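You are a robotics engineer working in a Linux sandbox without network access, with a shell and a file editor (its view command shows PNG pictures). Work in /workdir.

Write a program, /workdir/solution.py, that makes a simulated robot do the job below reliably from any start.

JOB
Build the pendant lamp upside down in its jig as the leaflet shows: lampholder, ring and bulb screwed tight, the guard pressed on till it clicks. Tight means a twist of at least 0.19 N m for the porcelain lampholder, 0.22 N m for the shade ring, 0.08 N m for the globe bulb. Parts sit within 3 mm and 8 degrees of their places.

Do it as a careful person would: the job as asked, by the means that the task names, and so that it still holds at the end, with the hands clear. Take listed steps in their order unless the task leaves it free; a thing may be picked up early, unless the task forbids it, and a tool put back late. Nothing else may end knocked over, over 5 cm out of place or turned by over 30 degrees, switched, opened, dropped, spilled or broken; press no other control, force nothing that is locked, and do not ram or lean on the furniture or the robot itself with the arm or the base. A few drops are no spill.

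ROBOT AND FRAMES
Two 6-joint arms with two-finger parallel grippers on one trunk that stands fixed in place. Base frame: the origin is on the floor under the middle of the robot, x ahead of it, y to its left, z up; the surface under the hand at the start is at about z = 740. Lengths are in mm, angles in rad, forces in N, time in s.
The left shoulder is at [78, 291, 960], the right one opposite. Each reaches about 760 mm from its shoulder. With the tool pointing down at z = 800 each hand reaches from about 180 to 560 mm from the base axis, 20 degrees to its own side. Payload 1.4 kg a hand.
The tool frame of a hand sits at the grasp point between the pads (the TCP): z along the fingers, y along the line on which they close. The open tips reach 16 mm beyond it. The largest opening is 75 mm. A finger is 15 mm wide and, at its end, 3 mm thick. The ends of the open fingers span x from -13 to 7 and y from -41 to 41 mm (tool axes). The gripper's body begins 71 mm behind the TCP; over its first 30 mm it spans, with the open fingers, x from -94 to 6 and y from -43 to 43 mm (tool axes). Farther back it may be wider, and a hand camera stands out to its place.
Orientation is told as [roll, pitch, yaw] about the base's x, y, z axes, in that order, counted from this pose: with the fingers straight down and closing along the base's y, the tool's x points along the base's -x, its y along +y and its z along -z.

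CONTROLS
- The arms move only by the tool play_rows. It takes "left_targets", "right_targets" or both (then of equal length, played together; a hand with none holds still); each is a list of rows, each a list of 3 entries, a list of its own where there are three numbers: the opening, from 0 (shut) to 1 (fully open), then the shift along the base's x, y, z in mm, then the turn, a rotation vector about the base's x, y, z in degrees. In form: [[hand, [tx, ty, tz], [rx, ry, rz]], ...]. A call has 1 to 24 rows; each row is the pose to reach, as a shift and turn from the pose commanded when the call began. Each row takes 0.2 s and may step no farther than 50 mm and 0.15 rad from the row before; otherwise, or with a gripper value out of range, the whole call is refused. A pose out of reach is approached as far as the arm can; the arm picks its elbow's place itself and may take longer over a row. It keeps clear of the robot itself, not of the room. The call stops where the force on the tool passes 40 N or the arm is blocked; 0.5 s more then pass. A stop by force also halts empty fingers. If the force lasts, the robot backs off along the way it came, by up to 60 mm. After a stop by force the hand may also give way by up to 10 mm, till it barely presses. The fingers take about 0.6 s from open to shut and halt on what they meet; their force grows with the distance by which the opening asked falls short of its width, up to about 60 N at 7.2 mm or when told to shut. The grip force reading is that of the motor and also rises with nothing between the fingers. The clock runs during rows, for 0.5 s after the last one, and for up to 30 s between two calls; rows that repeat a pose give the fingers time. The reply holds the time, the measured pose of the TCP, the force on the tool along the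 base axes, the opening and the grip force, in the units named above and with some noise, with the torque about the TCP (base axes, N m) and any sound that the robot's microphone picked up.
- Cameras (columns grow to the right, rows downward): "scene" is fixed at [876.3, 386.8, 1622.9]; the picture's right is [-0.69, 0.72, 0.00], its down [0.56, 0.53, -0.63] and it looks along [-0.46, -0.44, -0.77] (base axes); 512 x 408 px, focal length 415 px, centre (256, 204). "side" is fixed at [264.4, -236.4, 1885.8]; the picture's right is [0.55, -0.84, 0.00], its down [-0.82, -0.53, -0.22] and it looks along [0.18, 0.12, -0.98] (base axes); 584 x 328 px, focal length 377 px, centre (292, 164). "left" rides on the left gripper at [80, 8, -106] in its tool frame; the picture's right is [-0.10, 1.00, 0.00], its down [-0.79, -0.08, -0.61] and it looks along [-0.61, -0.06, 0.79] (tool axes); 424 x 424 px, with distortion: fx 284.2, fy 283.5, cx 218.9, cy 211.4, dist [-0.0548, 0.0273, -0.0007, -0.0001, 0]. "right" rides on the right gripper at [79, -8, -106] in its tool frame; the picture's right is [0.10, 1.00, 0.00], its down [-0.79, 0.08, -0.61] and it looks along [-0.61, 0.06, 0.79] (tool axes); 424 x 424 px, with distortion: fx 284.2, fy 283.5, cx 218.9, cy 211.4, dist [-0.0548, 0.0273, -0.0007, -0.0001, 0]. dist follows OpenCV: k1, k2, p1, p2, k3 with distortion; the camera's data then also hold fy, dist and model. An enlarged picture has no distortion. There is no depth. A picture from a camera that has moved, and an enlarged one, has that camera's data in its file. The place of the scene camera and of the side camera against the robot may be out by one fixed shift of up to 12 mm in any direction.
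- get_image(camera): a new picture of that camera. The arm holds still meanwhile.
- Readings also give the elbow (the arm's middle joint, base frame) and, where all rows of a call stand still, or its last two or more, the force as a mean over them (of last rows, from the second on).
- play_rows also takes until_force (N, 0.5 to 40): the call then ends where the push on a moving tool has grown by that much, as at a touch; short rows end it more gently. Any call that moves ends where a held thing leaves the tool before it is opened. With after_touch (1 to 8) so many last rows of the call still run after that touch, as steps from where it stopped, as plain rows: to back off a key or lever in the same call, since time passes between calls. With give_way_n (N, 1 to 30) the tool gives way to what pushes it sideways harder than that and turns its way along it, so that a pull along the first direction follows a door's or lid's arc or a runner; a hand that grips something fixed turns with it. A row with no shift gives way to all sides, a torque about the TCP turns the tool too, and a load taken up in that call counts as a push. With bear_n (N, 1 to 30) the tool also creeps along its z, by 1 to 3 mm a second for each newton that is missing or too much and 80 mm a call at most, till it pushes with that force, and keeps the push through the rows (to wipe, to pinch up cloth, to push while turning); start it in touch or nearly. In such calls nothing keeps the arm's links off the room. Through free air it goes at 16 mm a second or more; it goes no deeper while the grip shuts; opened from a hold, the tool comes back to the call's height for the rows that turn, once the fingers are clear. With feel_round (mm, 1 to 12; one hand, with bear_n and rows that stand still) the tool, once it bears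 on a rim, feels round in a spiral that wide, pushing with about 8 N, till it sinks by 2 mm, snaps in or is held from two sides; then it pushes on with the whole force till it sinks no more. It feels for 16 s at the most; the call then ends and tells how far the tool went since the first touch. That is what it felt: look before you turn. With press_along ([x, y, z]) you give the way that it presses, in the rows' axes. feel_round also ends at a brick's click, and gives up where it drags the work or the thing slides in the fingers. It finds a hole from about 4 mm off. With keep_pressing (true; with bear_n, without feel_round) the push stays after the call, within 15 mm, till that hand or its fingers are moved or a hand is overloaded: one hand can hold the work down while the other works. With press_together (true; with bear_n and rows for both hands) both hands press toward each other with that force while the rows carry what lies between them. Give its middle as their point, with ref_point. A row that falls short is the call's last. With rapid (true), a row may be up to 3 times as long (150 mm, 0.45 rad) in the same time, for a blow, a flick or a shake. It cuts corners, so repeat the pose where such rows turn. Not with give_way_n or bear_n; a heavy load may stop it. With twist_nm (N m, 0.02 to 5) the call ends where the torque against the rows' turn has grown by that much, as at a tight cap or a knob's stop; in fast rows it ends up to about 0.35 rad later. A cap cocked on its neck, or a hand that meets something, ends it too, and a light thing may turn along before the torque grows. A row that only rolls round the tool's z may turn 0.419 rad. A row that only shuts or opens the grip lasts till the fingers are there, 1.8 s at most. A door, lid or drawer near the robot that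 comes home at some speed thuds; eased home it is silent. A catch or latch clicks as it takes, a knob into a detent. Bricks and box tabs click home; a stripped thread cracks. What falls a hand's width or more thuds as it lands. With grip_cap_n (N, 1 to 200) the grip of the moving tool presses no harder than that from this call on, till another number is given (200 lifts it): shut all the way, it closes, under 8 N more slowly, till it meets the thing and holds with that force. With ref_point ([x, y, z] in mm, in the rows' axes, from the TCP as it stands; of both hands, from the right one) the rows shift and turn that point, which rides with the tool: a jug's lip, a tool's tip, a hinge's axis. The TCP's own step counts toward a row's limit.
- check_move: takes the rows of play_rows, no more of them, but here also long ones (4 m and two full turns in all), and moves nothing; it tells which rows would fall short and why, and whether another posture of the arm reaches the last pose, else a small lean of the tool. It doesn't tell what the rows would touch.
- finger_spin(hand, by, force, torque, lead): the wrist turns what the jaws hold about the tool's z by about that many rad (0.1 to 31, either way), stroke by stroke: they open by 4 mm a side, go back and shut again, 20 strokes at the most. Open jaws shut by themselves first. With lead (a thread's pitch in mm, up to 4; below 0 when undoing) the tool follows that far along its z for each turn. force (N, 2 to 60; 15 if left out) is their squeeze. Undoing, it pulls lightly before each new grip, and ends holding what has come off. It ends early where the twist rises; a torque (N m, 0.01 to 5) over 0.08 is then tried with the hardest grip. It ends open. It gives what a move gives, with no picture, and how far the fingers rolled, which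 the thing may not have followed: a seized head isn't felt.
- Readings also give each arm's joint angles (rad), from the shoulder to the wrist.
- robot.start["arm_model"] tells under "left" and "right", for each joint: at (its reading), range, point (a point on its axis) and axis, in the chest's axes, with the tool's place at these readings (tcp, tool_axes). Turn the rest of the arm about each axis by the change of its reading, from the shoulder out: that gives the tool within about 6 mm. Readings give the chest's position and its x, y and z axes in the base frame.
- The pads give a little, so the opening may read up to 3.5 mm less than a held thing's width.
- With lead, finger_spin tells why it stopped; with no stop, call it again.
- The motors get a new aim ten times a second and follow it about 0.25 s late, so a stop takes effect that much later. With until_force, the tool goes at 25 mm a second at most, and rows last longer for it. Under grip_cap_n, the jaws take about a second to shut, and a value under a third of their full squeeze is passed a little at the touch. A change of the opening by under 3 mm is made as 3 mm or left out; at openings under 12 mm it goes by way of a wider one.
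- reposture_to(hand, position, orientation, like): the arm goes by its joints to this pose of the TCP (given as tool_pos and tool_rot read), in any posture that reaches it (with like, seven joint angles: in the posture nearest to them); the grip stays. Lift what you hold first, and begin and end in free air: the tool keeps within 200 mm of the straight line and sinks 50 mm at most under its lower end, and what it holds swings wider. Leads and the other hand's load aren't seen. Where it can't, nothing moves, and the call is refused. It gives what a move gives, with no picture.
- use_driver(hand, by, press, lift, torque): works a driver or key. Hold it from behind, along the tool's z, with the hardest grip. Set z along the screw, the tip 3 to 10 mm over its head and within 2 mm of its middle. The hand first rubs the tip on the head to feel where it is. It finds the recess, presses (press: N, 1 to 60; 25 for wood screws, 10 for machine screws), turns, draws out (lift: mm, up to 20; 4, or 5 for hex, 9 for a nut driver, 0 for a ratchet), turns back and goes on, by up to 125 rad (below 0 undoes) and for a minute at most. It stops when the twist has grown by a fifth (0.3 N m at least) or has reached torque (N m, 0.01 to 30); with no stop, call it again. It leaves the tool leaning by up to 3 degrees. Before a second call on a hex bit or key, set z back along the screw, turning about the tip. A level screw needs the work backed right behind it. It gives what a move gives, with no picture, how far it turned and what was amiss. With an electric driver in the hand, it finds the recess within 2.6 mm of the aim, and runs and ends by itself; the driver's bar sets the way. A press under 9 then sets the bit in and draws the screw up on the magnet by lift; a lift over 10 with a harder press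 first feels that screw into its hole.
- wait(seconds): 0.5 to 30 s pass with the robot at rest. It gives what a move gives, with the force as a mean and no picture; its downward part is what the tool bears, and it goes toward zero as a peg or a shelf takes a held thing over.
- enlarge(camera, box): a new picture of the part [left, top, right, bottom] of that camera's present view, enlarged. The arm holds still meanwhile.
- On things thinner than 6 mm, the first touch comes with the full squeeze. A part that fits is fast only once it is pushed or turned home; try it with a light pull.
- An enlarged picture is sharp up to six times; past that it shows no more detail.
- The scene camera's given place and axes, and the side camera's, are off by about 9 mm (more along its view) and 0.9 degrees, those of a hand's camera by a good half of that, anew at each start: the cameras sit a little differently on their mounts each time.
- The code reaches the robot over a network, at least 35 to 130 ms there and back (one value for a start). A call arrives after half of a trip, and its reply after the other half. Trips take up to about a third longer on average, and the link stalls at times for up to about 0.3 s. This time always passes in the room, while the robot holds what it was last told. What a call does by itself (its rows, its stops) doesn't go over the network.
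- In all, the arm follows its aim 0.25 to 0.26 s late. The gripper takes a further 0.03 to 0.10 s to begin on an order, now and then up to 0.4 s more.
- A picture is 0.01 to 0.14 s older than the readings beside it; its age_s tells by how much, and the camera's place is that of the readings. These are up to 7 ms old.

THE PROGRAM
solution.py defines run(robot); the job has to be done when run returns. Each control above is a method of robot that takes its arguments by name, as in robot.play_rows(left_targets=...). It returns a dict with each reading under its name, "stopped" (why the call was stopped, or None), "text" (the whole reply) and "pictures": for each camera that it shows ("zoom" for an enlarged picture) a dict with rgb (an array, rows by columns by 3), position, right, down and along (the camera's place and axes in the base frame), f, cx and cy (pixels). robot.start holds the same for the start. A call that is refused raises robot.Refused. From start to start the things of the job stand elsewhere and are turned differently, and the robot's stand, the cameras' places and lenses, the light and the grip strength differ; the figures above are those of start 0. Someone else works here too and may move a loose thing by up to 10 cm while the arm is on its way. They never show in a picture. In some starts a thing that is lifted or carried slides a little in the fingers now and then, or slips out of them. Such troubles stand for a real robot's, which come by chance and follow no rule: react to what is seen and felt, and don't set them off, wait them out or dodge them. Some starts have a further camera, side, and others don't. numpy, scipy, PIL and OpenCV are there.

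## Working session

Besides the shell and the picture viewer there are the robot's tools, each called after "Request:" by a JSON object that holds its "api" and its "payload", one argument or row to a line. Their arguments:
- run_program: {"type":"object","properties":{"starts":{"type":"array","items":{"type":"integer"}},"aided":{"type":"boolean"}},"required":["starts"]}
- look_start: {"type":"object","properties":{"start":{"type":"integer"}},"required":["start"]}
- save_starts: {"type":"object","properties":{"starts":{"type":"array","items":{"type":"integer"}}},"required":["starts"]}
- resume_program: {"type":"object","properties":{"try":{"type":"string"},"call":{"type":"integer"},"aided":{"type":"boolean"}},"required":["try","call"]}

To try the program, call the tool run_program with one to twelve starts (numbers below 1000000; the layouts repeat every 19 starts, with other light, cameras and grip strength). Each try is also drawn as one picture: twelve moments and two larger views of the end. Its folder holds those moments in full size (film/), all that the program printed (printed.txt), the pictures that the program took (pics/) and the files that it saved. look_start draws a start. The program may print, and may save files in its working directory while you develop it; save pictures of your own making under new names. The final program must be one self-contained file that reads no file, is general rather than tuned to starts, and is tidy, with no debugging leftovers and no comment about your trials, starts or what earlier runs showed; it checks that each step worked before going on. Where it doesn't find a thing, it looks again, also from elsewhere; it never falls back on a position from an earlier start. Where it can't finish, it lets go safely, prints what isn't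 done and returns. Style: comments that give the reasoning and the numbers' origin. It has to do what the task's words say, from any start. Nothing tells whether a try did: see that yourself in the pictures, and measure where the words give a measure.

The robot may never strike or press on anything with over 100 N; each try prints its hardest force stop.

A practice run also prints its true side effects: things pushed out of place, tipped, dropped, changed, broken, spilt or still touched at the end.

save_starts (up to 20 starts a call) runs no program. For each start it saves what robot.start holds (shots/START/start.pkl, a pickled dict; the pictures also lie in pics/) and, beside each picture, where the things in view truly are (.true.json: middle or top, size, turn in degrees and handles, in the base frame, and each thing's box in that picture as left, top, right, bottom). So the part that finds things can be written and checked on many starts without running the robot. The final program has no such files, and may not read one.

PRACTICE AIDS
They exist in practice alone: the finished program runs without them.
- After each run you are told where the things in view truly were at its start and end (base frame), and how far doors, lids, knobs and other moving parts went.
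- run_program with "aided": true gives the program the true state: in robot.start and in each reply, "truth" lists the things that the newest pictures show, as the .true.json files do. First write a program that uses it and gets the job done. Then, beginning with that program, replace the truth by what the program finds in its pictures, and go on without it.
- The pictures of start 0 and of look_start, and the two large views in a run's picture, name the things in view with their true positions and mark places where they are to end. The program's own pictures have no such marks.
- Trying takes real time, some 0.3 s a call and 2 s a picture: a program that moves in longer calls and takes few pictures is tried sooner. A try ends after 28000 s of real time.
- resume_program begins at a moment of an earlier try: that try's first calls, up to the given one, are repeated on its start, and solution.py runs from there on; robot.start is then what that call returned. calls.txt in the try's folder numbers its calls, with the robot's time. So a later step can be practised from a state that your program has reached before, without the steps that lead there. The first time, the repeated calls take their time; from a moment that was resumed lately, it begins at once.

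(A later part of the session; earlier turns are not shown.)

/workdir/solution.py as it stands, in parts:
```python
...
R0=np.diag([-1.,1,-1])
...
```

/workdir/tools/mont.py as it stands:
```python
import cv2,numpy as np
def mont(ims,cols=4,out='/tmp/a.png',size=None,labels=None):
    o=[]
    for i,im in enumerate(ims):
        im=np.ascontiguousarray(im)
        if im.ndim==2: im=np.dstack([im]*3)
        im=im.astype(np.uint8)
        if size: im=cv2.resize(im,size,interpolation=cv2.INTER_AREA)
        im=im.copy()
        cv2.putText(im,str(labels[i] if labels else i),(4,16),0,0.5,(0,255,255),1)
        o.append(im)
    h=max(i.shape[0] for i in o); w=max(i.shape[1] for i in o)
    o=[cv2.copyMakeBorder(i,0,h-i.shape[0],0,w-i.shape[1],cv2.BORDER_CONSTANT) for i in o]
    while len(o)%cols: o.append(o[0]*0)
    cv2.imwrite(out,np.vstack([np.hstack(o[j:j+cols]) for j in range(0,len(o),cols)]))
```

```bash
cd /workdir; mkdir -p src; cat > src/kin0.py <<'EOF'
import numpy as np, cv2, pickle
from scipy.spatial.transform import Rotation as Rot
from scipy.optimize import least_squares
np.set_printoptions(precision=2,suppress=True,linewidth=200)
DOWN=np.diag([-1.,1,-1])
BASE={'left':np.array([60.,300,960]),'right':np.array([60.,-300,960])}
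def rx(a): c,s=np.cos(a),np.sin(a); return np.array([[1,0,0],[0,c,-s],[0,s,c]])
def ry(a): c,s=np.cos(a),np.sin(a); return np.array([[c,0,s],[0,1,0],[-s,0,c]])
def rz(a): c,s=np.cos(a),np.sin(a); return np.array([[c,-s,0],[s,c,0],[0,0,1]])
LO=np.array([-2.58,-1.535,0.035,-1.535,-1.535,-2.059]); HI=np.array([2.58,2.059,3.054,1.535,1.535,2.059])
def fk(h,q):
    R=rz(q[0]); p=BASE[h]+R@[20,0,0]
    R=R@ry(q[1]); p=p+R@[0,0,264]
    R=R@ry(q[2]); p=p+R@[-60,0,245]
    R=R@ry(q[3]); p=p+R@[0,0,73.9]
    R=R@rx(q[4])@rz(q[5]); p=p+R@[44.2,0,166.3]
    return p,R
def ik(h,p,R):
    w=p-R@[44.2,0,166.3]-BASE[h]
    q0=np.arctan2(w[1],w[0]); M=rz(-q0)@R
    q4=np.arcsin(np.clip(-M[1,2],-1,1)); s=np.arctan2(M[0,2],M[2,2])%(2*np.pi); q5=np.arctan2(M[1,0],M[1,1])
    r=np.hypot(w[0],w[1])-20-73.9*np.sin(s); z=w[2]-73.9*np.cos(s)
    L2=np.hypot(60,245); c=(r*r+z*z-264**2-L2**2)/(2*264*L2)
    if abs(c)>1: return None
    e=np.arccos(c); q1=np.arctan2(r,z)-np.arctan2(L2*np.sin(e),264+L2*np.cos(e)); q2=e+np.arctan2(60,245)
    return np.array([q0,q1,q2,s-q1-q2,q4,q5])
def margin(h,p,R):
    q=ik(h,p,R)
    if q is None: return -1
    return min((q-LO).min(),(HI-q).min(),q[2]-0.45)
def eul(e): return Rot.from_euler('xyz',e,degrees=True).as_matrix()@DOWN
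class Bot:
    def __init__(s,robot):
        s.r=robot; s.st=dict(robot.start); s.cmd={h:s.pose(h) for h in BASE}; s.g={h:1.0 for h in BASE}; s.log=[]
    def upd(s,r):
        s.st.update({k:v for k,v in r.items() if k!='pictures'}); return r
    def pose(s,h):
        return np.array(s.st[h+'_tool_pos']), Rot.from_euler('xyz',s.st[h+'_tool_rot']).as_matrix()@DOWN
    def go(s,h,p,R,g=None,hold=0,step=35,quiet=False,**kw):
        p=np.array(p,float); p0,Rc=s.cmd[h]
        if g is not None: s.g[h]=g
        rv=Rot.from_matrix(R@Rc.T).as_rotvec()
        n=int(max(np.linalg.norm(p-p0)/step,np.linalg.norm(rv)/0.12))+1
        if n+hold>24:
            s.go(h,(p+p0)/2,Rot.from_rotvec(rv/2).as_matrix()@Rc,step=step,quiet=quiet,**kw); return s.go(h,p,R,hold=hold,step=step,quiet=quiet,**kw)
        rows=[[s.g[h],((p-p0)*(i+1)/n).tolist(),np.degrees(rv*(i+1)/n).tolist()] for i in range(n)]
        rows+= [rows[-1]]*hold
        r=s.upd(s.r.play_rows(**{h+'_targets':rows},**kw))
        s.cmd[h]=(p,R); pm,Rm=s.pose(h); e=Rot.from_matrix(Rm@R.T).as_rotvec(degrees=True)
        if not quiet: print('go',h,p,'err',pm-p,e,'F',s.st[h+'_contact_force'],s.st[h+'_moment'],'w',s.st[h+'_width'],s.st[h+'_finger_force'],r['stopped'],s.st['t'])
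        if r['stopped'] or np.linalg.norm(pm-p)>6 or np.linalg.norm(e)>2: s.cmd[h]=(pm,Rm)
        return r
    def pic(s,h,box=None,tag=None):
        r=s.r.get_image(camera=h) if box is None else s.r.enlarge(camera=h,box=[float(b) for b in box])
        p=list(r['pictures'].values())[0]; p['cam']=h; p['tag']=tag; p['box']=box
        st=dict(s.st); st['truth']=r.get('truth')
        s.log.append((st,p)); return p
    def save(s): pickle.dump(s.log,open('log.pkl','wb'))
def proj(p,X):
    c=(np.array(X)-p['position'])@np.c_[p['right'],p['down'],p['along']]
    return c[...,:2]/c[...,2:]*p['f']+[p['cx'],p['cy']]
EOF
cat > /tmp/an2.py <<'EOF'
exec(open('src/kin0.py').read())
import json
L=pickle.load(open('runs/003_start0/log.pkl','rb'))
b=Bot.__new__(Bot)
for st,p,_ in L[:21:2]:
    b.st=st
    for h in BASE:
        P,R=b.pose(h); print(h,(ik(h,P,R)*1000).round(),(np.array(st[h+'_joint angles'])*1000).round(), R.T@(p['position']-P) if h=='right' else '')
# jig position in all layouts, from the scene camera
for i in range(19):
    s=pickle.load(open(f'shots/{i}/start.pkl','rb')); out=[]
    for c in ('scene','side'):
        p=s['pictures'][c]; R=np.c_[p['right'],p['down'],p['along']]
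        xs,ys=np.meshgrid(np.arange(150,800,3.),np.arange(-700,400,3.),indexing='ij')
        uv=proj(p,np.dstack([xs,ys,xs*0+757])).astype(np.float32)
        im=cv2.remap(p['rgb'],uv[...,0],uv[...,1],cv2.INTER_LINEAR).astype(np.float32)
        m=((im[...,0]<95)&(im[...,0]>1.35*im[...,1])&(im[...,0]>25)).astype(np.float32)
        k=np.zeros((51,51),np.float32); cv2.circle(k,(25,25),25,1,-1); cv2.circle(k,(25,25),15,0,-1)
        r=cv2.filter2D(m,-1,k/k.sum()); j=np.unravel_index(r.argmax(),r.shape); out.append((r.max().round(2),xs[j],ys[j]))
    o=max(out); print(i,o[1],o[2],'score',o[0],'dR %.0f dL %.0f'%(np.hypot(o[1]-60,o[2]+300),np.hypot(o[1]-60,o[2]-300)))
EOF
python3 /tmp/an2.py
```

```text
left [-488.  204. 1407. 1530.    4. -486.] [ 489.  202.    0. 1408. 1531. 1567.  487.] 
right [   0.  433. 1409. 1294.   -0.   -2.] [   0.  433.    0. 1410. 1293. 1571.    0.] [  78.38   -7.84 -107.09]
left [-489.  204. 1407. 1530.    4. -487.] [ 489.  202.    0. 1408. 1531. 1567.  487.] 
right [ 102.  954.  745. 1436.   -1.  100.] [ 101.  951.    0.  749. 1433. 1569.   99.] [  78.87   -7.83 -107.07]
left [-489.  204. 1407. 1530.    4. -487.] [ 489.  202.    0. 1408. 1531. 1567.  487.] 
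right [ 136. 1141.  465. 1490.   -3.  134.] [ 136. 1136.    0.  473. 1485. 1569.  134.] [  78.85   -7.68 -105.63]
left [-489.  204. 1407. 1530.    4. -487.] [ 489.  202.    0. 1408. 1531. 1567.  487.] 
right [ 220. 1011.  723. 1415.   -0. -827.] [ 220. 1014.    0.  717. 1419. 1569. -827.] [  79.27   -8.8  -107.06]
left [-489.  204. 1407. 1530.    4. -487.] [ 489.  202.    0. 1408. 1531. 1567.  487.] 
right [  64.  926.  884. 1334.   -4. 1105.] [  65.  925.    0.  885. 1333. 1567. 1105.] [  79.12   -7.34 -106.88]
left [-489.  205. 1407. 1530.    4. -487.] [ 489.  202.    0. 1408. 1531. 1567.  487.] 
right [ 137. 1148.  457. 1491.    1.  143.] [ 138. 1143.    0.  468. 1485. 1571.  141.] [  78.82   -8.07 -107.  ]
left [-489.  205. 1407. 1530.    4. -487.] [ 489.  202.    0. 1408. 1531. 1567.  487.] 
right [ 161.  573. 1497.  643.   64.  144.] [ 161.  572.    0. 1499.  641. 1634.  145.] [  78.57   -7.95 -106.65]
left [-489.  205. 1407. 1530.    4. -487.] [ 489.  202.    0. 1408. 1531. 1567.  487.] 
right [ 141. 1082.  608. 1514.  -11.  141.] [ 141. 1079.    0.  613. 1511. 1560.  141.] [  78.9    -7.99 -107.16]
left [-489.  205. 1407. 1530.    4. -487.] [ 489.  202.    0. 1408. 1531. 1567.  487.] 
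right [  -7.  772. 1214.  880. -423.  110.] [  -7.  771.    0. 1215.  880. 1148.  110.] [  78.55   -7.53 -107.04]
left [-489.  205. 1407. 1530.    4. -487.] [ 489.  202.    0. 1408. 1531. 1567.  487.] 
right [ 293.  915.  942. 1136.  481.  193.] [ 293.  913.    0.  944. 1134. 2053.  194.] [  78.73   -8.43 -106.95]
left [-489.  205. 1407. 1530.    4. -487.] [ 489.  202.    0. 1408. 1531. 1567.  487.] 
right [ 147.  782. 1129.  974.   41.  147.] [ 147.  780.    0. 1133.  972. 1611.  147.] [  79.03   -8.23 -106.89]
0 519.0 -202.0 score 0.78 dR 469 dL 680
1 546.0 -292.0 score 0.84 dR 486 dL 766
2 441.0 -409.0 score 0.67 dR 396 dL 805
3 558.0 -283.0 score 0.67 dR 498 dL 767
4 549.0 -274.0 score 0.51 dR 490 dL 754
5 423.0 -376.0 score 0.74 dR 371 dL 767
6 573.0 -151.0 score 0.86 dR 534 dL 683
7 441.0 -370.0 score 0.83 dR 387 dL 771
8 561.0 -253.0 score 0.83 dR 503 dL 746
9 567.0 -250.0 score 0.84 dR 509 dL 748
10 510.0 -178.0 score 0.95 dR 466 dL 656
11 570.0 -259.0 score 0.93 dR 512 dL 757
12 459.0 -265.0 score 0.95 dR 401 dL 692
13 357.0 -382.0 score 0.89 dR 308 dL 744
14 510.0 -358.0 score 0.83 dR 454 dL 797
15 552.0 -238.0 score 0.95 dR 496 dL 729
16 510.0 -214.0 score 0.88 dR 458 dL 683
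17 534.0 155.0 score 0.8 dR 657 dL 496
18 510.0 -295.0 score 0.93 dR 450 dL 746
```

```bash
cd /workdir
cat > /tmp/exp.py <<'EOF'
def run(robot):
    b=Bot(robot)
    T={t['name']:t for t in robot.start['truth']}
    blk=T['parts block']; a=np.radians(blk['yaw']+90)
    J=np.array(blk['centre'])+rz(a)@[157,-248,0]
    h='right' if J[1]<0 else 'left'
    print('jig',J)
    rng=np.random.default_rng(1)
    az=np.arctan2(J[1]-BASE[h][1],J[0]-60)
    poses=[]
    while len(poses)<44:
        R=rz(az)@ry(np.radians(rng.uniform(-35,10)))@rx(np.radians(rng.uniform(-20,20)))@rz(np.radians(rng.uniform(-110,110)))@DOWN
        d=np.array([-0.30,0,0.95]); D=rng.uniform(250,330)
        p=J-R@d*D-R@[80,0,-106]
        if margin(h,p,R)>0.03 and p[2]>850 and (p+R@[80,0,-106])[2]>900: poses.append((p,R))
    poses.sort(key=lambda x:ik(h,*x)[5])
    for p,R in poses:
        b.go(h,p,R,quiet=True); b.pic(h)
    # hysteresis: same pose from different sides
    p,R=poses[len(poses)//2]
    for dv,dr in (([20,0,0],[0,0,0]),([-20,0,0],[0,0,0]),([0,20,0],[0,0,0]),([0,-20,0],[0,0,0]),([0,0,0],[0,0,15]),([0,0,0],[0,0,-15]),([0,0,0],[8,0,0]),([0,0,0],[-8,0,0]),([0,0,0],[0,-8,0]),([0,0,0],[0,5,0])):
        b.go(h,p+dv,Rot.from_rotvec(dr,degrees=True).as_matrix()@R,quiet=True); b.go(h,p,R); b.pic(h,tag='hyst')
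    b.save()
EOF
cat src/kin0.py /tmp/exp.py > solution.py
```

```text
(no output)
```

Request:
{"api": "run_program", "payload": {
  "starts": [0,13,17,9],
  "aided": true
}}

```text
start 0: the program ran to its end; ended at 90 s after 118 calls; force stops 0; side effects: none; picture: runs/004_start0/film.png
truly, at the start (base frame, mm): socket cup middle [639.0, -94.0, 770.0], turned 78.0 degrees; shade gasket middle [409.0, -232.0, 744.0], turned 119.0 degrees; dome shade middle [618.0, 181.0, 777.0], turned 174.0 degrees; shade gasket middle [363.0, -524.0, 744.0], turned -69.0 degrees; porcelain lampholder middle [445.0, 287.0, 769.0], turned 33.0 degrees; shade ring middle [354.0, -641.0, 747.0], turned -98.0 degrees; globe bulb middle [464.0, -32.0, 759.0], turned 37.0 degrees; wire guard middle [533.0, -555.0, 771.0], turned -175.0 degrees; parts block middle [355.0, 30.0, 755.0], turned -90.0 degrees
truly, at the end (base frame, mm): socket cup middle [639.0, -94.0, 770.0], turned 78.0 degrees; shade gasket middle [409.0, -232.0, 744.0], turned 119.0 degrees; dome shade middle [618.0, 181.0, 777.0], turned 174.0 degrees; porcelain lampholder middle [445.0, 287.0, 769.0], turned 33.0 degrees; shade ring middle [354.0, -641.0, 747.0], turned -98.0 degrees; globe bulb middle [464.0, -32.0, 759.0], turned 37.0 degrees; wire guard middle [533.0, -555.0, 771.0], turned -175.0 degrees; parts block middle [355.0, 30.0, 755.0], turned -90.0 degrees; lamp leaflet middle [831.0, -209.0, 873.0], turned -94.0 degrees
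jig [ 512. -218.  755.]
go right [ 477.05 -259.8   924.71] err [-0.15  0.2  -0.41] [ 0.19  0.11 -0.01] F [7.3, -0.4, 1.1] [-0.01, 0.06, 0.0] w 75.0 0.0 None 73.1
go right [ 477.05 -259.8   924.71] err [0.05 0.3  0.19] [ 0.17 -0.2  -0.04] F [-8.5, 0.4, -2.7] [0.01, -0.07, -0.03] w 75.0 0.1 None 74.7
go right [ 477.05 -259.8   924.71] err [ 0.05  0.1  -0.51] [ 0.01 -0.06 -0.  ] F [5.5, -0.2, 1.2] [-0.06, 0.01, -0.04] w 75.0 0.1 None 76.3
go right [ 477.05 -259.8   924.71] err [-0.45  0.7  -0.71] [0.21 0.06 0.22] F [1.3, 1.1, 0.1] [0.01, 0.04, 0.05] w 75.0 0.0 None 77.9
go right [ 477.05 -259.8   924.71] err [-0.35  0.5  -0.01] [0.26 0.25 0.24] F [4.9, 0.7, 1.9] [0.05, 0.03, 0.07] w 75.0 0.0 None 80.3
go right [ 477.05 -259.8   924.71] err [ 0.45 -0.6   0.69] [-0.26 -0.15 -0.12] F [-7.7, -1.4, -2.5] [-0.05, 0.01, -0.06] w 75.0 0.2 None 82.7
go right [ 477.05 -259.8   924.71] err [0.45 0.5  0.99] [ 0.15 -0.14  0.02] F [3.3, 0.2, 0.3] [0.04, 0.04, 0.05] w 75.0 0.1 None 84.7
go right [ 477.05 -259.8   924.71] err [0.85 0.2  0.69] [-0.02  0.05 -0.  ] F [-8.7, 1.0, -2.1] [-0.1, 0.0, -0.06] w 75.0 0.0 None 86.8
go right [ 477.05 -259.8   924.71] err [ 0.45  0.2  -0.01] [ 0.05  0.01 -0.11] F [-6.9, -0.3, -1.5] [0.0, -0.07, -0.01] w 75.0 0.1 None 88.8
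go right [ 477.05 -259.8   924.71] err [-0.25 -0.3  -0.31] [-0.02  0.23 -0.11] F [7.2, -0.7, 1.1] [0.01, 0.06, 0.02] w 75.0 0.0 None 90.4

start 13: the program ran to its end; ended at 96 s after 118 calls; force stops 0; side effects: none; picture: runs/004_start13/film.png
truly, at the start (base frame, mm): socket cup middle [405.0, -219.0, 770.0], turned 153.0 degrees; shade gasket middle [243.0, -243.0, 744.0], turned 136.0 degrees; dome shade middle [695.0, -153.0, 777.0], turned -65.0 degrees; shade gasket middle [211.0, -339.0, 744.0], turned 114.0 degrees; porcelain lampholder middle [602.0, 13.0, 769.0], turned -85.0 degrees; shade ring middle [53.0, -479.0, 747.0], turned -118.0 degrees; globe bulb middle [594.0, -320.0, 759.0], turned -24.0 degrees; wire guard middle [170.0, -601.0, 771.0], turned -128.0 degrees; parts block middle [414.0, -88.0, 755.0], turned -135.0 degrees; lamp leaflet middle [603.0, -599.0, 873.0], turned -141.0 degrees
truly, at the end (base frame, mm): socket cup middle [405.0, -219.0, 770.0], turned 153.0 degrees; shade gasket middle [243.0, -243.0, 744.0], turned 136.0 degrees; dome shade middle [695.0, -153.0, 777.0], turned -65.0 degrees; shade gasket middle [211.0, -339.0, 744.0], turned 114.0 degrees; porcelain lampholder middle [602.0, 13.0, 769.0], turned -85.0 degrees; shade ring middle [53.0, -479.0, 747.0], turned -118.0 degrees; globe bulb middle [594.0, -320.0, 759.0], turned -24.0 degrees; wire guard middle [170.0, -601.0, 771.0], turned -128.0 degrees; parts block middle [414.0, -88.0, 755.0], turned -135.0 degrees; lamp leaflet middle [603.0, -599.0, 873.0], turned -141.0 degrees
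jig [ 349.65 -374.38  755.  ]
go right [ 357.55 -359.69  900.47] err [-0.15  0.79 -0.17] [ 0.25 -0.23 -0.38] F [5.1, -0.2, 0.2] [-0.03, 0.05, -0.01] w 75.2 0.2 None 77.6
go right [ 357.55 -359.69  900.47] err [ 0.55 -0.11  0.63] [ 0.23 -0.4  -0.27] F [-5.6, 0.0, -2.1] [-0.01, -0.04, -0.01] w 75.2 0.0 None 79.2
go right [ 357.55 -359.69  900.47] err [-0.85  0.29  0.43] [ 0.24 -0.28 -0.38] F [-5.6, 0.9, -1.7] [0.01, -0.01, -0.04] w 75.2 0.0 None 80.9
go right [ 357.55 -359.69  900.47] err [-0.15 -1.01  0.63] [ 0.3  -0.35 -0.15] F [3.1, 0.1, 0.1] [0.04, 0.02, 0.06] w 75.2 0.1 None 82.5
go right [ 357.55 -359.69  900.47] err [ 0.85 -1.01  0.93] [ 0.08 -0.21 -0.14] F [-3.3, 0.2, -0.2] [-0.01, -0.02, 0.07] w 75.2 0.0 None 84.9
go right [ 357.55 -359.69  900.47] err [-0.15  0.09  0.33] [ 0.32 -0.06 -0.44] F [3.6, -0.4, 0.9] [0.02, 0.06, -0.06] w 75.2 0.0 None 87.4
go right [ 357.55 -359.69  900.47] err [-0.05  0.49  0.73] [ 0.36 -0.24 -0.27] F [2.4, -1.9, -2.7] [0.04, -0.04, 0.05] w 75.2 0.1 None 89.5
go right [ 357.55 -359.69  900.47] err [-0.15  0.39  0.93] [-0.06 -0.49 -0.54] F [-1.3, 0.1, -1.1] [-0.02, 0.01, -0.01] w 75.2 0.0 None 91.7
go right [ 357.55 -359.69  900.47] err [0.05 0.19 0.83] [ 0.24 -0.34 -0.27] F [-5.7, -0.1, -0.4] [0.03, -0.04, -0.02] w 75.2 0.0 None 93.8
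go right [ 357.55 -359.69  900.47] err [ 0.25 -0.21  0.43] [ 0.33  0.05 -0.38] F [5.4, 0.6, 0.2] [-0.03, 0.01, 0.03] w 75.2 0.0 None 95.4

start 17: the program ran to its end; ended at 89 s after 118 calls; force stops 0; side effects: none; picture: runs/004_start17/film.png
truly, at the start (base frame, mm): socket cup middle [542.0, 228.0, 770.0], turned -38.0 degrees; shade gasket middle [342.0, 87.0, 744.0], turned -5.0 degrees; dome shade middle [573.0, 478.0, 777.0], turned 111.0 degrees; shade gasket middle [354.0, -129.0, 744.0], turned -105.0 degrees; porcelain lampholder middle [345.0, 535.0, 769.0], turned -108.0 degrees; shade ring middle [327.0, -282.0, 747.0], turned -88.0 degrees; globe bulb middle [423.0, 253.0, 759.0], turned 142.0 degrees; wire guard middle [530.0, -156.0, 771.0], turned 170.0 degrees; parts block middle [355.0, 380.0, 755.0], turned -90.0 degrees
truly, at the end (base frame, mm): socket cup middle [542.0, 228.0, 770.0], turned -38.0 degrees; shade gasket middle [342.0, 87.0, 744.0], turned -5.0 degrees; dome shade middle [573.0, 478.0, 777.0], turned 111.0 degrees; shade gasket middle [354.0, -129.0, 744.0], turned -105.0 degrees; porcelain lampholder middle [345.0, 535.0, 769.0], turned -108.0 degrees; shade ring middle [327.0, -282.0, 747.0], turned -88.0 degrees; globe bulb middle [423.0, 253.0, 759.0], turned 142.0 degrees; wire guard middle [530.0, -156.0, 771.0], turned 170.0 degrees; parts block middle [355.0, 380.0, 755.0], turned -90.0 degrees; lamp leaflet middle [844.0, 217.0, 873.0], turned -96.0 degrees
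jig [512. 132. 755.]
go left [460.61 113.88 924.71] err [ 0.39  1.12 -0.41] [0.25 0.11 0.06] F [2.0, -1.0, 0.9] [-0.05, 0.03, -0.03] w 75.1 0.0 None 71.6
go left [460.61 113.88 924.71] err [-1.31  1.42  0.19] [ 0.07 -0.14  0.15] F [-7.2, 4.2, -1.5] [-0.03, -0.04, 0.04] w 75.1 0.0 None 73.4
go left [460.61 113.88 924.71] err [-2.61  1.22 -0.61] [ 0.08 -0.09  0.04] F [-9.5, 5.0, -1.6] [-0.02, -0.08, -0.01] w 75.1 0.1 None 75.0
go left [460.61 113.88 924.71] err [-2.81  0.62  0.49] [0.3  0.09 0.19] F [7.0, -3.5, 1.6] [0.08, 0.05, 0.03] w 75.1 0.1 None 76.6
go left [460.61 113.88 924.71] err [-0.61  0.82 -0.01] [0.4  0.25 0.43] F [6.0, -2.7, 1.8] [0.08, 0.01, 0.05] w 75.1 0.1 None 79.1
go left [460.61 113.88 924.71] err [-0.31 -0.98  1.19] [-0.04 -0.12 -0.27] F [-6.5, 3.0, -1.9] [-0.03, -0.04, -0.05] w 75.1 0.1 None 81.5
go left [460.61 113.88 924.71] err [-0.71  0.62 -0.01] [0.41 0.07 0.21] F [10.1, -5.5, 2.4] [0.1, 0.0, 0.07] w 75.1 0.0 None 83.5
go left [460.61 113.88 924.71] err [-0.31  0.12  1.39] [-0.26 -0.06 -0.03] F [-6.3, 3.0, -1.9] [-0.06, -0.03, -0.05] w 75.1 0.1 None 85.5
go left [460.61 113.88 924.71] err [-0.01 -0.18  1.19] [ 0.01 -0.37  0.04] F [-6.5, 4.3, -3.0] [-0.01, -0.05, 0.02] w 75.1 0.0 None 87.5
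go left [460.61 113.88 924.71] err [-0.41  0.72 -0.71] [0.04 0.22 0.01] F [7.8, -3.9, 1.3] [0.0, 0.08, -0.03] w 75.1 0.1 None 89.1

start 9: the program ran to its end; ended at 90 s after 118 calls; force stops 0; side effects: none; picture: runs/004_start9/film.png
truly, at the start (base frame, mm): socket cup middle [412.0, 139.0, 770.0], turned -174.0 degrees; shade gasket middle [686.0, -288.0, 744.0], turned -94.0 degrees; dome shade middle [564.0, -16.0, 777.0], turned -4.0 degrees; shade gasket middle [404.0, -478.0, 744.0], turned -120.0 degrees; porcelain lampholder middle [501.0, 237.0, 769.0], turned -49.0 degrees; shade ring middle [417.0, -637.0, 747.0], turned -109.0 degrees; globe bulb middle [409.0, -265.0, 759.0], turned 104.0 degrees; wire guard middle [633.0, -531.0, 771.0], turned 88.0 degrees; parts block middle [405.0, -20.0, 755.0], turned -90.0 degrees
truly, at the end (base frame, mm): socket cup middle [412.0, 139.0, 770.0], turned -174.0 degrees; shade gasket middle [686.0, -288.0, 744.0], turned -94.0 degrees; dome shade middle [564.0, -16.0, 777.0], turned -4.0 degrees; shade gasket middle [404.0, -478.0, 744.0], turned -120.0 degrees; porcelain lampholder middle [501.0, 237.0, 769.0], turned -49.0 degrees; shade ring middle [417.0, -637.0, 747.0], turned -109.0 degrees; globe bulb middle [409.0, -265.0, 759.0], turned 104.0 degrees; wire guard middle [633.0, -531.0, 771.0], turned 88.0 degrees; parts block middle [405.0, -20.0, 755.0], turned -90.0 degrees; lamp leaflet middle [895.0, -207.0, 873.0], turned -88.0 degrees
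jig [ 562. -268.  755.]
go right [ 490.63 -275.82  870.84] err [ 0.57  0.32 -0.44] [-0.03  0.1  -0.03] F [5.3, -0.3, -0.7] [0.03, 0.06, 0.0] w 75.2 0.1 None 72.2
go right [ 490.63 -275.82  870.84] err [0.37 1.32 0.36] [ 0.02 -0.25  0.14] F [-6.0, -0.2, 0.3] [-0.01, -0.06, -0.01] w 75.2 0.0 None 73.8
go right [ 490.63 -275.82  870.84] err [-0.23 -1.08 -0.24] [-0.03  0.1  -0.15] F [3.7, 0.5, -0.8] [-0.01, -0.01, -0.08] w 75.2 0.2 None 75.5
go right [ 490.63 -275.82  870.84] err [-0.63  0.22  0.16] [-0.   -0.01  0.05] F [2.3, 0.8, -1.5] [0.02, -0.04, 0.06] w 75.2 0.0 None 77.2
go right [ 490.63 -275.82  870.84] err [-0.33  0.52 -0.44] [0.18 0.25 0.26] F [-1.6, -0.8, -0.3] [0.03, 0.0, 0.02] w 75.2 0.0 None 79.6
go right [ 490.63 -275.82  870.84] err [ 0.27  0.22 -0.24] [-0.1  -0.   -0.07] F [-5.9, 1.4, -0.3] [-0.04, -0.06, -0.12] w 75.2 0.2 None 82.1
go right [ 490.63 -275.82  870.84] err [-0.73  0.72 -1.14] [ 0.27 -0.16 -0.16] F [3.3, -0.3, -0.8] [-0.02, -0.01, 0.01] w 75.2 0.1 None 84.1
go right [ 490.63 -275.82  870.84] err [ 0.37 -1.18  0.56] [-0.34  0.02  0.3 ] F [-3.7, 0.7, 0.3] [-0.03, 0.07, 0.06] w 75.2 0.1 None 86.3
go right [ 490.63 -275.82  870.84] err [ 0.17 -1.08  0.36] [-0.08 -0.29  0.08] F [-5.5, -0.2, -0.1] [-0.04, -0.07, -0.03] w 75.2 0.0 None 88.4
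go right [ 490.63 -275.82  870.84] err [ 0.17 -0.28  0.26] [-0.07  0.22 -0.01] F [6.4, 0.1, -1.0] [0.04, 0.09, 0.03] w 75.2 0.0 None 90.0
```

```bash
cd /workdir
cat > /tmp/an3.py <<'EOF'
exec(open('src/kin0.py').read())
def screws(im):
    g=cv2.GaussianBlur(im.astype(np.float32),(0,0),0.7)
    B=g[...,2]
    m=((B>70)&(B/(g[...,0]+5)>0.7)).astype(np.uint8)
    m=cv2.morphologyEx(m,cv2.MORPH_CLOSE,np.ones((3,3)))
    n,lab,st,c=cv2.connectedComponentsWithStats(m)
    o=[]
    for i in range(1,n):
        if 15<st[i,4]<250 and 8<c[i][0]<416 and 8<c[i][1]<416:
            x,y=c[i]; r=np.sqrt(st[i,4]/3.14)*1.5+1
            a=np.linspace(0,6.28,16); u=np.clip(x+r*np.cos(a),0,423).astype(int); v=np.clip(y+r*np.sin(a),0,423).astype(int)
            ring=g[v,u]
            if ((ring[:,0]<120)&(ring[:,0]>ring[:,1]*1.25)).mean()>0.9:
                yy,xx=np.mgrid[:424,:424]; w=np.clip((B-np.median(ring[:,2]))/50,0,1)*(np.hypot(xx-x,yy-y)<r)
                o.append([(w*xx).sum()/w.sum(),(w*yy).sum()/w.sum()])
    return np.array(o)
D={}
for s,J,yaw in ((0,[515,-218],-3),(13,[350,-374],-45),(17,[512,132],0),(9,[562,-268],0)):
    L=pickle.load(open(f'runs/004_start{s}/log.pkl','rb')); rec=[]
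    M=np.array([[-59,-69,0],[59,-69,0],[59,69,0],[-59,69,0]])@rz(np.radians(yaw)).T+[*J,755]
    b=Bot.__new__(Bot)
    for st,p in L:
        sc=screws(p['rgb']); h=p['cam']
        if len(sc)<4: continue
        K=np.array([[p['f'],0,p['cx']],[0,p['fy'],p['cy']],[0,0,1]])
        u=cv2.undistortPoints(sc.reshape(-1,1,2),K,p['dist']).reshape(-1,2)
        R=np.c_[p['right'],p['down'],p['along']]
        d=np.c_[u,np.ones(len(u))]@R.T
        X=p['position']+d*((755-p['position'][2])/d[:,2:3])
        dist=np.linalg.norm(X[None]-M[:,None],axis=2)
        if dist.min(1).max()>50: continue
        b.st=st; P,Rt=b.pose(h)
        rec.append(dict(u=u[dist.argmin(1)],Rc=R,pc=p['position'],P=P,Rt=Rt,q=ik(h,P,Rt),h=h,tag=p['tag'],F=st[h+'_contact_force']))
    D[s]=(rec,J,yaw); print(s,len(rec))
pickle.dump(D,open('/tmp/D.pkl','wb'))
for s,(rec,J,yaw) in D.items():
    # free camera poses: fit the aspect ratio
    def pn(r,a):
        P=np.array([[-a,-69,0],[a,-69,0],[a,69,0],[-a,69,0]],float)
        ok,rv,tv=cv2.solvePnP(P,r['u'],np.eye(3),None,flags=cv2.SOLVEPNP_IPPE)
        rv,tv=cv2.solvePnPRefineLM(P,r['u'],np.eye(3),None,rv,tv)
        return rv,tv,(cv2.projectPoints(P,rv,tv,np.eye(3),None)[0].reshape(-1,2)-r['u']).ravel()*284
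    a=least_squares(lambda x:np.concatenate([pn(r,x[0])[2] for r in rec]),[59.],diff_step=1e-3); print('a',a.x,a.fun.std())
    if s in (0,13):
      for r in rec[::2]:
        rv,tv,e=pn(r,a.x[0]); Rj=r['Rc']@cv2.Rodrigues(rv)[0]
        print(r['q'],'rot',Rot.from_matrix(Rj@rz(-np.radians(yaw))).as_rotvec(degrees=True),'pos',r['pc']+r['Rc']@tv.ravel(),r['tag'])
EOF
python3 /tmp/an3.py
```

```text
0 21
13 15
17 23
9 19
a [58.6] 0.10439561103106139
[-0.    0.71  1.    1.4  -0.3  -1.44] rot [ 0.46 -0.18  0.17] pos [ 515.18 -212.73  756.74] None
[ 0.32  0.55  1.34  1.1   0.1  -0.99] rot [ 1.57 -1.12 -0.27] pos [ 514.56 -214.6   753.48] None
[ 0.49  0.7   1.2   1.17  0.36 -0.64] rot [ 1.86 -1.55  0.05] pos [ 513.28 -214.89  751.47] None
[0.21 0.73 1.04 1.26 0.09 0.48] rot [ 0.97 -1.27 -0.06] pos [ 516.87 -219.43  754.76] None
[-0.06  0.4   1.68  0.77 -0.27  0.52] rot [ 0.98 -0.43  0.26] pos [ 519.02 -220.41  758.32] None
[0.24 0.24 1.83 0.69 0.15 0.77] rot [ 1.83 -1.22  0.05] pos [ 519.3  -221.6   757.47] None
[0.19 0.06 2.03 0.59 0.08 1.04] rot [ 1.82 -1.12  0.24] pos [ 519.84 -222.95  758.15] None
[0.39 0.44 1.6  0.88 0.4  1.13] rot [ 1.96 -1.69  0.12] pos [ 516.07 -221.86  756.76] None
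[ 0.04  0.61  1.24  1.13 -0.22 -0.26] rot [ 1.14 -0.56  0.15] pos [ 519.01 -216.31  756.82] hyst
[ 0.04  0.61  1.23  1.14 -0.22 -0.25] rot [ 1.06 -0.51  0.1 ] pos [ 518.69 -216.71  756.36] hyst
[ 0.04  0.61  1.24  1.14 -0.22 -0.25] rot [ 1.19 -0.54  0.06] pos [ 519.19 -217.1   756.69] hyst
a [58.61] 0.10517937856749218
[ 0.22 -0.    2.19  0.89  0.31 -1.3 ] rot [2.64 0.12 0.88] pos [ 340.11 -366.    745.9 ] None
[-0.07  0.01  2.01  1.03  0.06 -1.23] rot [ 2.48 -0.68  0.89] pos [ 345.58 -364.47  749.52] None
[ 0.06  0.19  1.97  0.95  0.2  -0.72] rot [ 2.38 -0.2   0.57] pos [ 343.31 -365.73  748.76] None
[ 0.23  0.15  2.    0.99  0.37 -0.46] rot [2.31 0.84 0.7 ] pos [ 340.44 -364.95  744.83] None
[-0.61 -0.05  2.08  0.99 -0.27  0.43] rot [ 0.57 -1.61  0.95] pos [ 359.42 -370.43  758.58] None
[-0.1  -0.13  2.05  1.03  0.16  0.56] rot [1.61 0.18 0.85] pos [ 352.62 -365.59  750.52] None
[-0.15 -0.38  2.41  0.74  0.16  0.82] rot [ 0.8  -0.23  1.23] pos [ 354.94 -368.13  754.47] None
[ 0.1  -0.11  2.25  0.85  0.42  1.28] rot [1.72 0.69 0.59] pos [ 349.57 -369.38  749.93] None
a [58.81] 0.08731961367706158
a [58.52] 0.07034701290423089
```

```bash
cd /workdir; cat > /tmp/an4.py <<'EOF'
exec(open('src/kin0.py').read())
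D=pickle.load(open('/tmp/D.pkl','rb'))
def grav(h,q):
    # torque of lumped masses by numeric derivative of potential
    def U(q):
        R=ry(q[1]); e=R@[0,0,264]; R=R@ry(q[2]); w=e+R@[-60,0,245]; R=R@ry(q[3]); j=w+R@[0,0,73.9]; R=R@rx(q[4])@rz(q[5]); t=j+R@[5,0,60]
        return 9.81e-3*(1.2*e[2]+1.0*w[2]+0.4*j[2]+0.9*t[2])
    return -np.array([(U(q+1e-4*np.eye(6)[i])-U(q))/1e-4 for i in range(6)])
for s,(rec,J,yaw) in D.items():
    for r in rec: r['g']=grav(r['h'],r['q']); r['P0'],r['R0']=fk(r['h'],r['q'])
    def res(x,mode):
        o=[]; M=np.array([[-58.6,-69,0],[58.6,-69,0],[58.6,69,0],[-58.6,69,0]])*x[30]@rz(np.radians(yaw+x[2])).T+[J[0]+x[0],J[1]+x[1],755+x[31]]
        for r in rec:
            q=r['q']+np.radians(x[3:9]+x[15:21]*r['g']*('g' in mode)+x[21:27]*(r['q']-[0,.6,1.2,1,0,0])*('s' in mode))
            P,R=fk(r['h'],q)
            Rm=r['R0'].T@r['Rc']@Rot.from_rotvec(x[9:12],degrees=True).as_matrix(); pm=r['R0'].T@(r['pc']-r['P0'])+x[12:15]
            c=(M-P-R@pm)@(R@Rm)
            o.append(((c[:,:2]/c[:,2:]*(1+x[27]*('f' in mode))-r['u'])*284).ravel())
        sg=np.r_[30,30,10,[3]*6,[1]*3,[5]*3,[1]*6,[3]*6,.02,1,1,.02,3]
        return np.r_[np.concatenate(o)/0.3,(x-x0)/sg]
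    x0=np.zeros(32); x0[30]=1
    for mode in ('','g','s','gs','gsf'):
        f=least_squares(res,x0,args=(mode,)); x=f.x
        print(s,mode,'rms px %.2f'%(f.fun[:-32].std()*.3),'J',x[:3],x[31].round(1),'sc %.3f'%x[30],'off',x[3:9],'cam',x[9:15],'g',x[15:21] if 'g' in mode else '','s',x[21:27] if 's' in mode else '',x[27].round(4))
EOF
python3 /tmp/an4.py
```

```text
0  rms px 0.55 J [-9.92 -6.23  3.32] 6.0 sc 0.933 off [ 0.05  0.08  0.07  1.1   0.82 -2.32] cam [ 0.01  0.95 -0.69 -2.35 -1.18 10.94] g  s  0.0
0 g rms px 0.53 J [-6.76 -5.65  3.26] 2.6 sc 0.933 off [ 0.06  1.43 -1.21  0.76  0.83 -2.34] cam [ 0.03  0.9  -0.62 -2.37 -1.04 11.55] g [-0.   -0.06  0.15 -0.15 -0.61 -1.87] s  0.0
0 s rms px 0.51 J [-7.74 -5.14  3.33] -0.5 sc 0.940 off [-0.    0.32  0.71 -0.13  0.82 -2.43] cam [ 0.26  0.8  -0.59 -2.26 -0.45 10.88] g  s [ 0.79 -0.23  0.32  0.66  0.67 -0.02] -0.0
0 gs rms px 0.51 J [-9.46 -5.46  3.39] -1.7 sc 0.937 off [-0.01  1.22  1.93 -0.77  0.82 -2.49] cam [ 0.27  0.8  -0.6  -2.54 -0.42 10.98] g [ 0.   -0.11 -0.04  0.19  0.84 -0.34] s [ 0.79  0.35  0.    0.77  1.01 -0.02] 0.0
0 gsf rms px 0.51 J [-9.41 -5.42  3.39] -1.6 sc 0.935 off [-0.01  1.2   1.88 -0.75  0.81 -2.5 ] cam [ 0.33  0.8  -0.59 -2.56 -0.42 10.91] g [ 0.   -0.11 -0.04  0.18  0.86 -0.36] s [ 0.81  0.38  0.02  0.77  1.03 -0.03] 0.0027
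13  rms px 0.61 J [-11.78  -4.9   -1.51] 0.1 sc 0.928 off [ 0.54  0.21  1.52 -0.73  2.73  1.49] cam [ 0.17 -0.39  1.31 -5.63 -3.82 10.23] g  s  0.0
13 g rms px 0.52 J [-9.02 -5.99 -1.36] 0.5 sc 0.939 off [ 0.54 -0.28  2.1  -0.39  2.76  1.54] cam [ 0.28 -0.25  1.12 -4.91 -4.15 10.55] g [ 0.    0.04 -0.21  0.9  -0.18 -0.69] s  -0.0
13 s rms px 0.53 J [-7.26 -6.52 -1.34] 2.2 sc 0.944 off [ 0.55  0.38 -0.36  0.57  2.75  1.44] cam [ 0.33 -0.28  1.19 -4.46 -4.12 10.87] g  s [ 0.13  0.31  0.26 -0.68  0.25  0.05] 0.0
13 gs rms px 0.51 J [-10.45  -5.98  -1.31] -0.7 sc 0.937 off [ 0.55  0.76  3.82 -0.69  2.78  1.55] cam [ 0.32 -0.2   1.07 -5.66 -4.28 11.3 ] g [-0.   -0.11 -0.36  1.44 -1.31  0.05] s [ 0.19  0.93 -0.37  0.03 -0.72  0.04] -0.0
13 gsf rms px 0.51 J [-10.45  -5.98  -1.3 ] -0.6 sc 0.937 off [ 0.55  0.76  3.82 -0.68  2.78  1.54] cam [ 0.3  -0.2   1.07 -5.66 -4.27 11.3 ] g [-0.   -0.11 -0.36  1.44 -1.32  0.05] s [ 0.19  0.93 -0.37  0.02 -0.72  0.04] -0.0008
17  rms px 0.69 J [ 0.9   1.33 -0.55] -1.0 sc 0.929 off [-0.09  0.27  0.66 -1.11 -1.19  3.89] cam [ 0.1   0.64 -1.29 -4.72 -1.16 13.35] g  s  0.0
17 g rms px 0.66 J [ 5.24 -0.32 -0.51] -9.6 sc 0.932 off [-0.08  1.81 -0.68 -1.57 -1.18  3.64] cam [ 0.21  0.57 -1.05 -4.61 -1.3  17.96] g [ 0.   -0.06  0.13  0.44  0.78 -0.63] s  -0.0
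17 s rms px 0.67 J [ 3.52 -0.56 -0.74] -6.8 sc 0.930 off [ 0.    0.85  0.5  -1.59 -1.09  3.85] cam [ 0.2   0.52 -1.17 -4.93 -0.92 15.7 ] g  s [ 0.38 -0.7  -0.19 -0.18  0.33  0.06] -0.0
17 gs rms px 0.65 J [ 2.39  0.14 -0.68] -11.0 sc 0.925 off [-0.02  2.78  1.05 -2.51 -1.18  3.7 ] cam [ 0.24  0.53 -1.09 -5.34 -1.16 19.13] g [ 0.   -0.21  0.11  0.46  1.34  0.43] s [ 0.39  0.92 -0.28  0.21  0.49  0.04] 0.0
17 gsf rms px 0.65 J [ 2.27  0.21 -0.67] -11.0 sc 0.927 off [-0.02  2.79  1.11 -2.5  -1.19  3.69] cam [ 0.17  0.52 -1.1  -5.34 -1.09 19.08] g [-0.   -0.21  0.1   0.44  1.34  0.44] s [ 0.37  0.87 -0.33  0.15  0.47  0.04] -0.0034
9  rms px 0.57 J [-11.04  -2.49   0.38] 5.1 sc 0.948 off [ 0.12  0.18  0.31  1.82  0.2  -0.29] cam [-0.07 -0.13  1.55 -3.86 -4.53 -5.17] g  s  0.0
9 g rms px 0.56 J [-7.39 -2.25  0.3 ] -0.9 sc 0.951 off [ 0.13  2.01 -0.2   1.32  0.22 -0.33] cam [-0.11 -0.19  1.65 -3.15 -4.39 -4.33] g [-0.   -0.09  0.03 -0.26 -0.27 -1.16] s  -0.0
9 s rms px 0.57 J [-6.14 -2.2   0.33] -2.1 sc 0.954 off [ 0.13  1.21 -0.42  1.41  0.21 -0.34] cam [-0.09 -0.17  1.63 -2.79 -4.5  -3.59] g  s [ 0.01 -0.49  0.21  0.17 -0.    0.03] 0.0
9 gs rms px 0.56 J [-5.99 -2.13  0.32] -0.1 sc 0.957 off [ 0.13  1.43 -0.87  1.73  0.21 -0.38] cam [-0.03 -0.22  1.67 -2.74 -4.31 -6.09] g [ 0.   -0.01  0.04 -0.56  0.01 -0.73] s [ 0.11 -0.41  0.26 -0.05  0.34  0.02] 0.0
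9 gsf rms px 0.56 J [-5.97 -2.11  0.32] -0.1 sc 0.957 off [ 0.13  1.42 -0.88  1.73  0.21 -0.38] cam [-0.02 -0.22  1.67 -2.74 -4.31 -6.1 ] g [ 0.   -0.01  0.04 -0.56  0.02 -0.74] s [ 0.11 -0.41  0.26 -0.04  0.34  0.02] 0.0003
```

```bash
cd /workdir
cat > /tmp/exp.py <<'EOF'
def boxof(b,h,X,rad):
    P,R=b.pose(h); p0=b.r.start['pictures'][h]; P0=np.array(b.r.start[h+'_tool_pos']); R0=Rot.from_euler('xyz',b.r.start[h+'_tool_rot']).as_matrix()@DOWN
    Rm=R0.T@np.c_[p0['right'],p0['down'],p0['along']]; pm=R0.T@(p0['position']-P0)
    c=(np.array(X)-P-R@pm)@(R@Rm); u=c[:2]/c[2]*p0['f']+[p0['cx'],p0['cy']]; r=rad/c[2]*p0['f']
    r=min(r,211); u=np.clip(u,r,424-r)
    return [u[0]-r,u[1]-r,u[0]+r,u[1]+r]
def run(robot):
    b=Bot(robot)
    T={t['name']:t for t in robot.start['truth']}
    blk=T['parts block']; a=np.radians(blk['yaw']+90)
    J=np.array(blk['centre'])+rz(a)@[155,-250,0]
    rng=np.random.default_rng(1)
    def hop(h,p,R):
        P,Rc=b.cmd[h]
        for t in (0.5,):
            Rm=Rot.from_rotvec(Rot.from_matrix(R@Rc.T).as_rotvec()*t).as_matrix()@Rc; m=(P+p)/2
            for up in (70,50,30,0):
                if margin(h,m+[0,0,up],Rm)>0: b.go(h,m+[0,0,up],Rm,quiet=True); break
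        b.go(h,p,R,quiet=True); b.upd(robot.wait(seconds=1.0))
    for h in ('right','left'):
        home=b.cmd[h]
        az=np.arctan2(J[1]-BASE[h][1],J[0]-60)
        poses=[]
        while len(poses)<14:
            far=h=='left'
            R=rz(az)@ry(np.radians(rng.uniform(-35,10)-30*far))@rx(np.radians(rng.uniform(-20,20)))@rz(np.radians(rng.uniform(-110,110)))@DOWN
            d=np.array([-0.30,0,0.95]); D=rng.uniform(290,350)+150*far
            p=J-R@d*D-R@[80,0,-106]
            if margin(h,p,R)>0.03 and p[2]>870 and (p+R@[80,0,-106])[2]>900: poses.append((p,R))
        poses.sort(key=lambda x:ik(h,*x)[5])
        for i,(p,R) in enumerate(poses):
            hop(h,p,R); b.pic(h,boxof(b,h,J,125),'cal')
            if i==7:
                b.pic(h,[0,0,424,424],'full'); b.pic(h,None,'raw'); b.pic(h,boxof(b,h,J+[0,0,25],50),'boss')
                for g in (1,0.5,0.1,0):
                    b.go(h,p,R,g=g,hold=4,quiet=True); b.pic(h,[110,90,330,310],'fing')
                b.go(h,p,R,g=1,hold=3,quiet=True)
        for n,t in T.items():
            X=np.array(t['centre'])
            if n=='lamp leaflet' or (X[1]>0)!=(h=='left'): continue
            az=np.arctan2(X[1]-BASE[h][1],X[0]-60); size=max(t['size'])
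            for pitch in (10,50):
                best=None
                for yaw in (0,30,-30,60,-60):
                  for D in (190,220,250,300,350,400):
                    for dp in (0,10,20):
                        R=rz(az+np.radians(yaw))@ry(-np.radians(pitch+dp))@DOWN
                        p=X-R@[-0.3,0,0.95]*max(D,size*1.7)-R@[80,0,-106]
                        if best is None and margin(h,p,R)>0.03 and p[2]>845 and (p+R@[80,0,-106])[2]>850: best=(p,R)
                if best:
                    hop(h,*best); b.pic(h,boxof(b,h,X,size*0.6+20),n)
        if h=='right':
            c=robot.start['pictures']['scene']
            for yaw in (0,90):
                p=np.array([430,-200,900.]); hop(h,p,rz(np.radians(yaw))@DOWN)
                u=proj(c,p+[0,0,90]); b.pic('scene',[u[0]-100,u[1]-80,u[0]+100,u[1]+80],'grip')
                c2=robot.start['pictures']['side']; u=proj(c2,p+[0,0,90]); b.pic('side',[u[0]-110,u[1]-62,u[0]+110,u[1]+62],'grip')
        hop(h,*home)
    b.save()
EOF
cat src/kin0.py /tmp/exp.py > solution.py
```

```text
(no output)
```

Request:
{"api": "run_program", "payload": {
  "starts": [3],
  "aided": true
}}

```text
start 3: the program ran to its end; ended at 231 s after 216 calls; force stops 0; side effects: none; picture: runs/005_start3/film.png
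truly, at the start (base frame, mm): socket cup middle [406.0, -269.0, 767.0], turned 9.0 degrees; shade gasket middle [490.0, -384.0, 744.0], turned 46.0 degrees; dome shade middle [652.0, 38.0, 777.0], turned -85.0 degrees; shade gasket middle [382.0, -182.0, 744.0], turned -74.0 degrees; porcelain lampholder middle [465.0, 210.0, 769.0], turned -125.0 degrees; shade ring middle [383.0, -561.0, 747.0], turned -110.0 degrees; globe bulb middle [541.0, -125.0, 759.0], turned 83.0 degrees; wire guard middle [564.0, -568.0, 771.0], turned -1.0 degrees; parts block middle [405.0, -20.0, 755.0], turned -90.0 degrees
truly, at the end (base frame, mm): socket cup middle [406.0, -269.0, 767.0], turned 9.0 degrees; shade gasket middle [490.0, -384.0, 744.0], turned 46.0 degrees; dome shade middle [652.0, 38.0, 777.0], turned -85.0 degrees; shade gasket middle [382.0, -182.0, 744.0], turned -74.0 degrees; porcelain lampholder middle [465.0, 210.0, 769.0], turned -125.0 degrees; shade ring middle [383.0, -561.0, 747.0], turned -110.0 degrees; globe bulb middle [541.0, -125.0, 759.0], turned 83.0 degrees; wire guard middle [564.0, -568.0, 771.0], turned -1.0 degrees; parts block middle [405.0, -20.0, 755.0], turned -90.0 degrees
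```

```bash
cd /workdir; python3 -c "
import pickle,sys
sys.path.insert(0,'tools')
from mont import mont
L=pickle.load(open('runs/005_start3/log.pkl','rb'))
I=[i for i,(s,p) in enumerate(L) if p['tag'] not in ('cal','fing','full','raw','grip')]
mont([L[i][1]['rgb'][...,::-1] for i in I],5,size=(320,320),labels=[f'{i} {L[i][1][\"tag\"]}' for i in I])
I=[i for i,(s,p) in enumerate(L) if p['tag'] in ('grip',)]
mont([L[i][1]['rgb'][...,::-1] for i in I],2,out='/tmp/b.png',labels=I)
"
```

```text
(no output)
```

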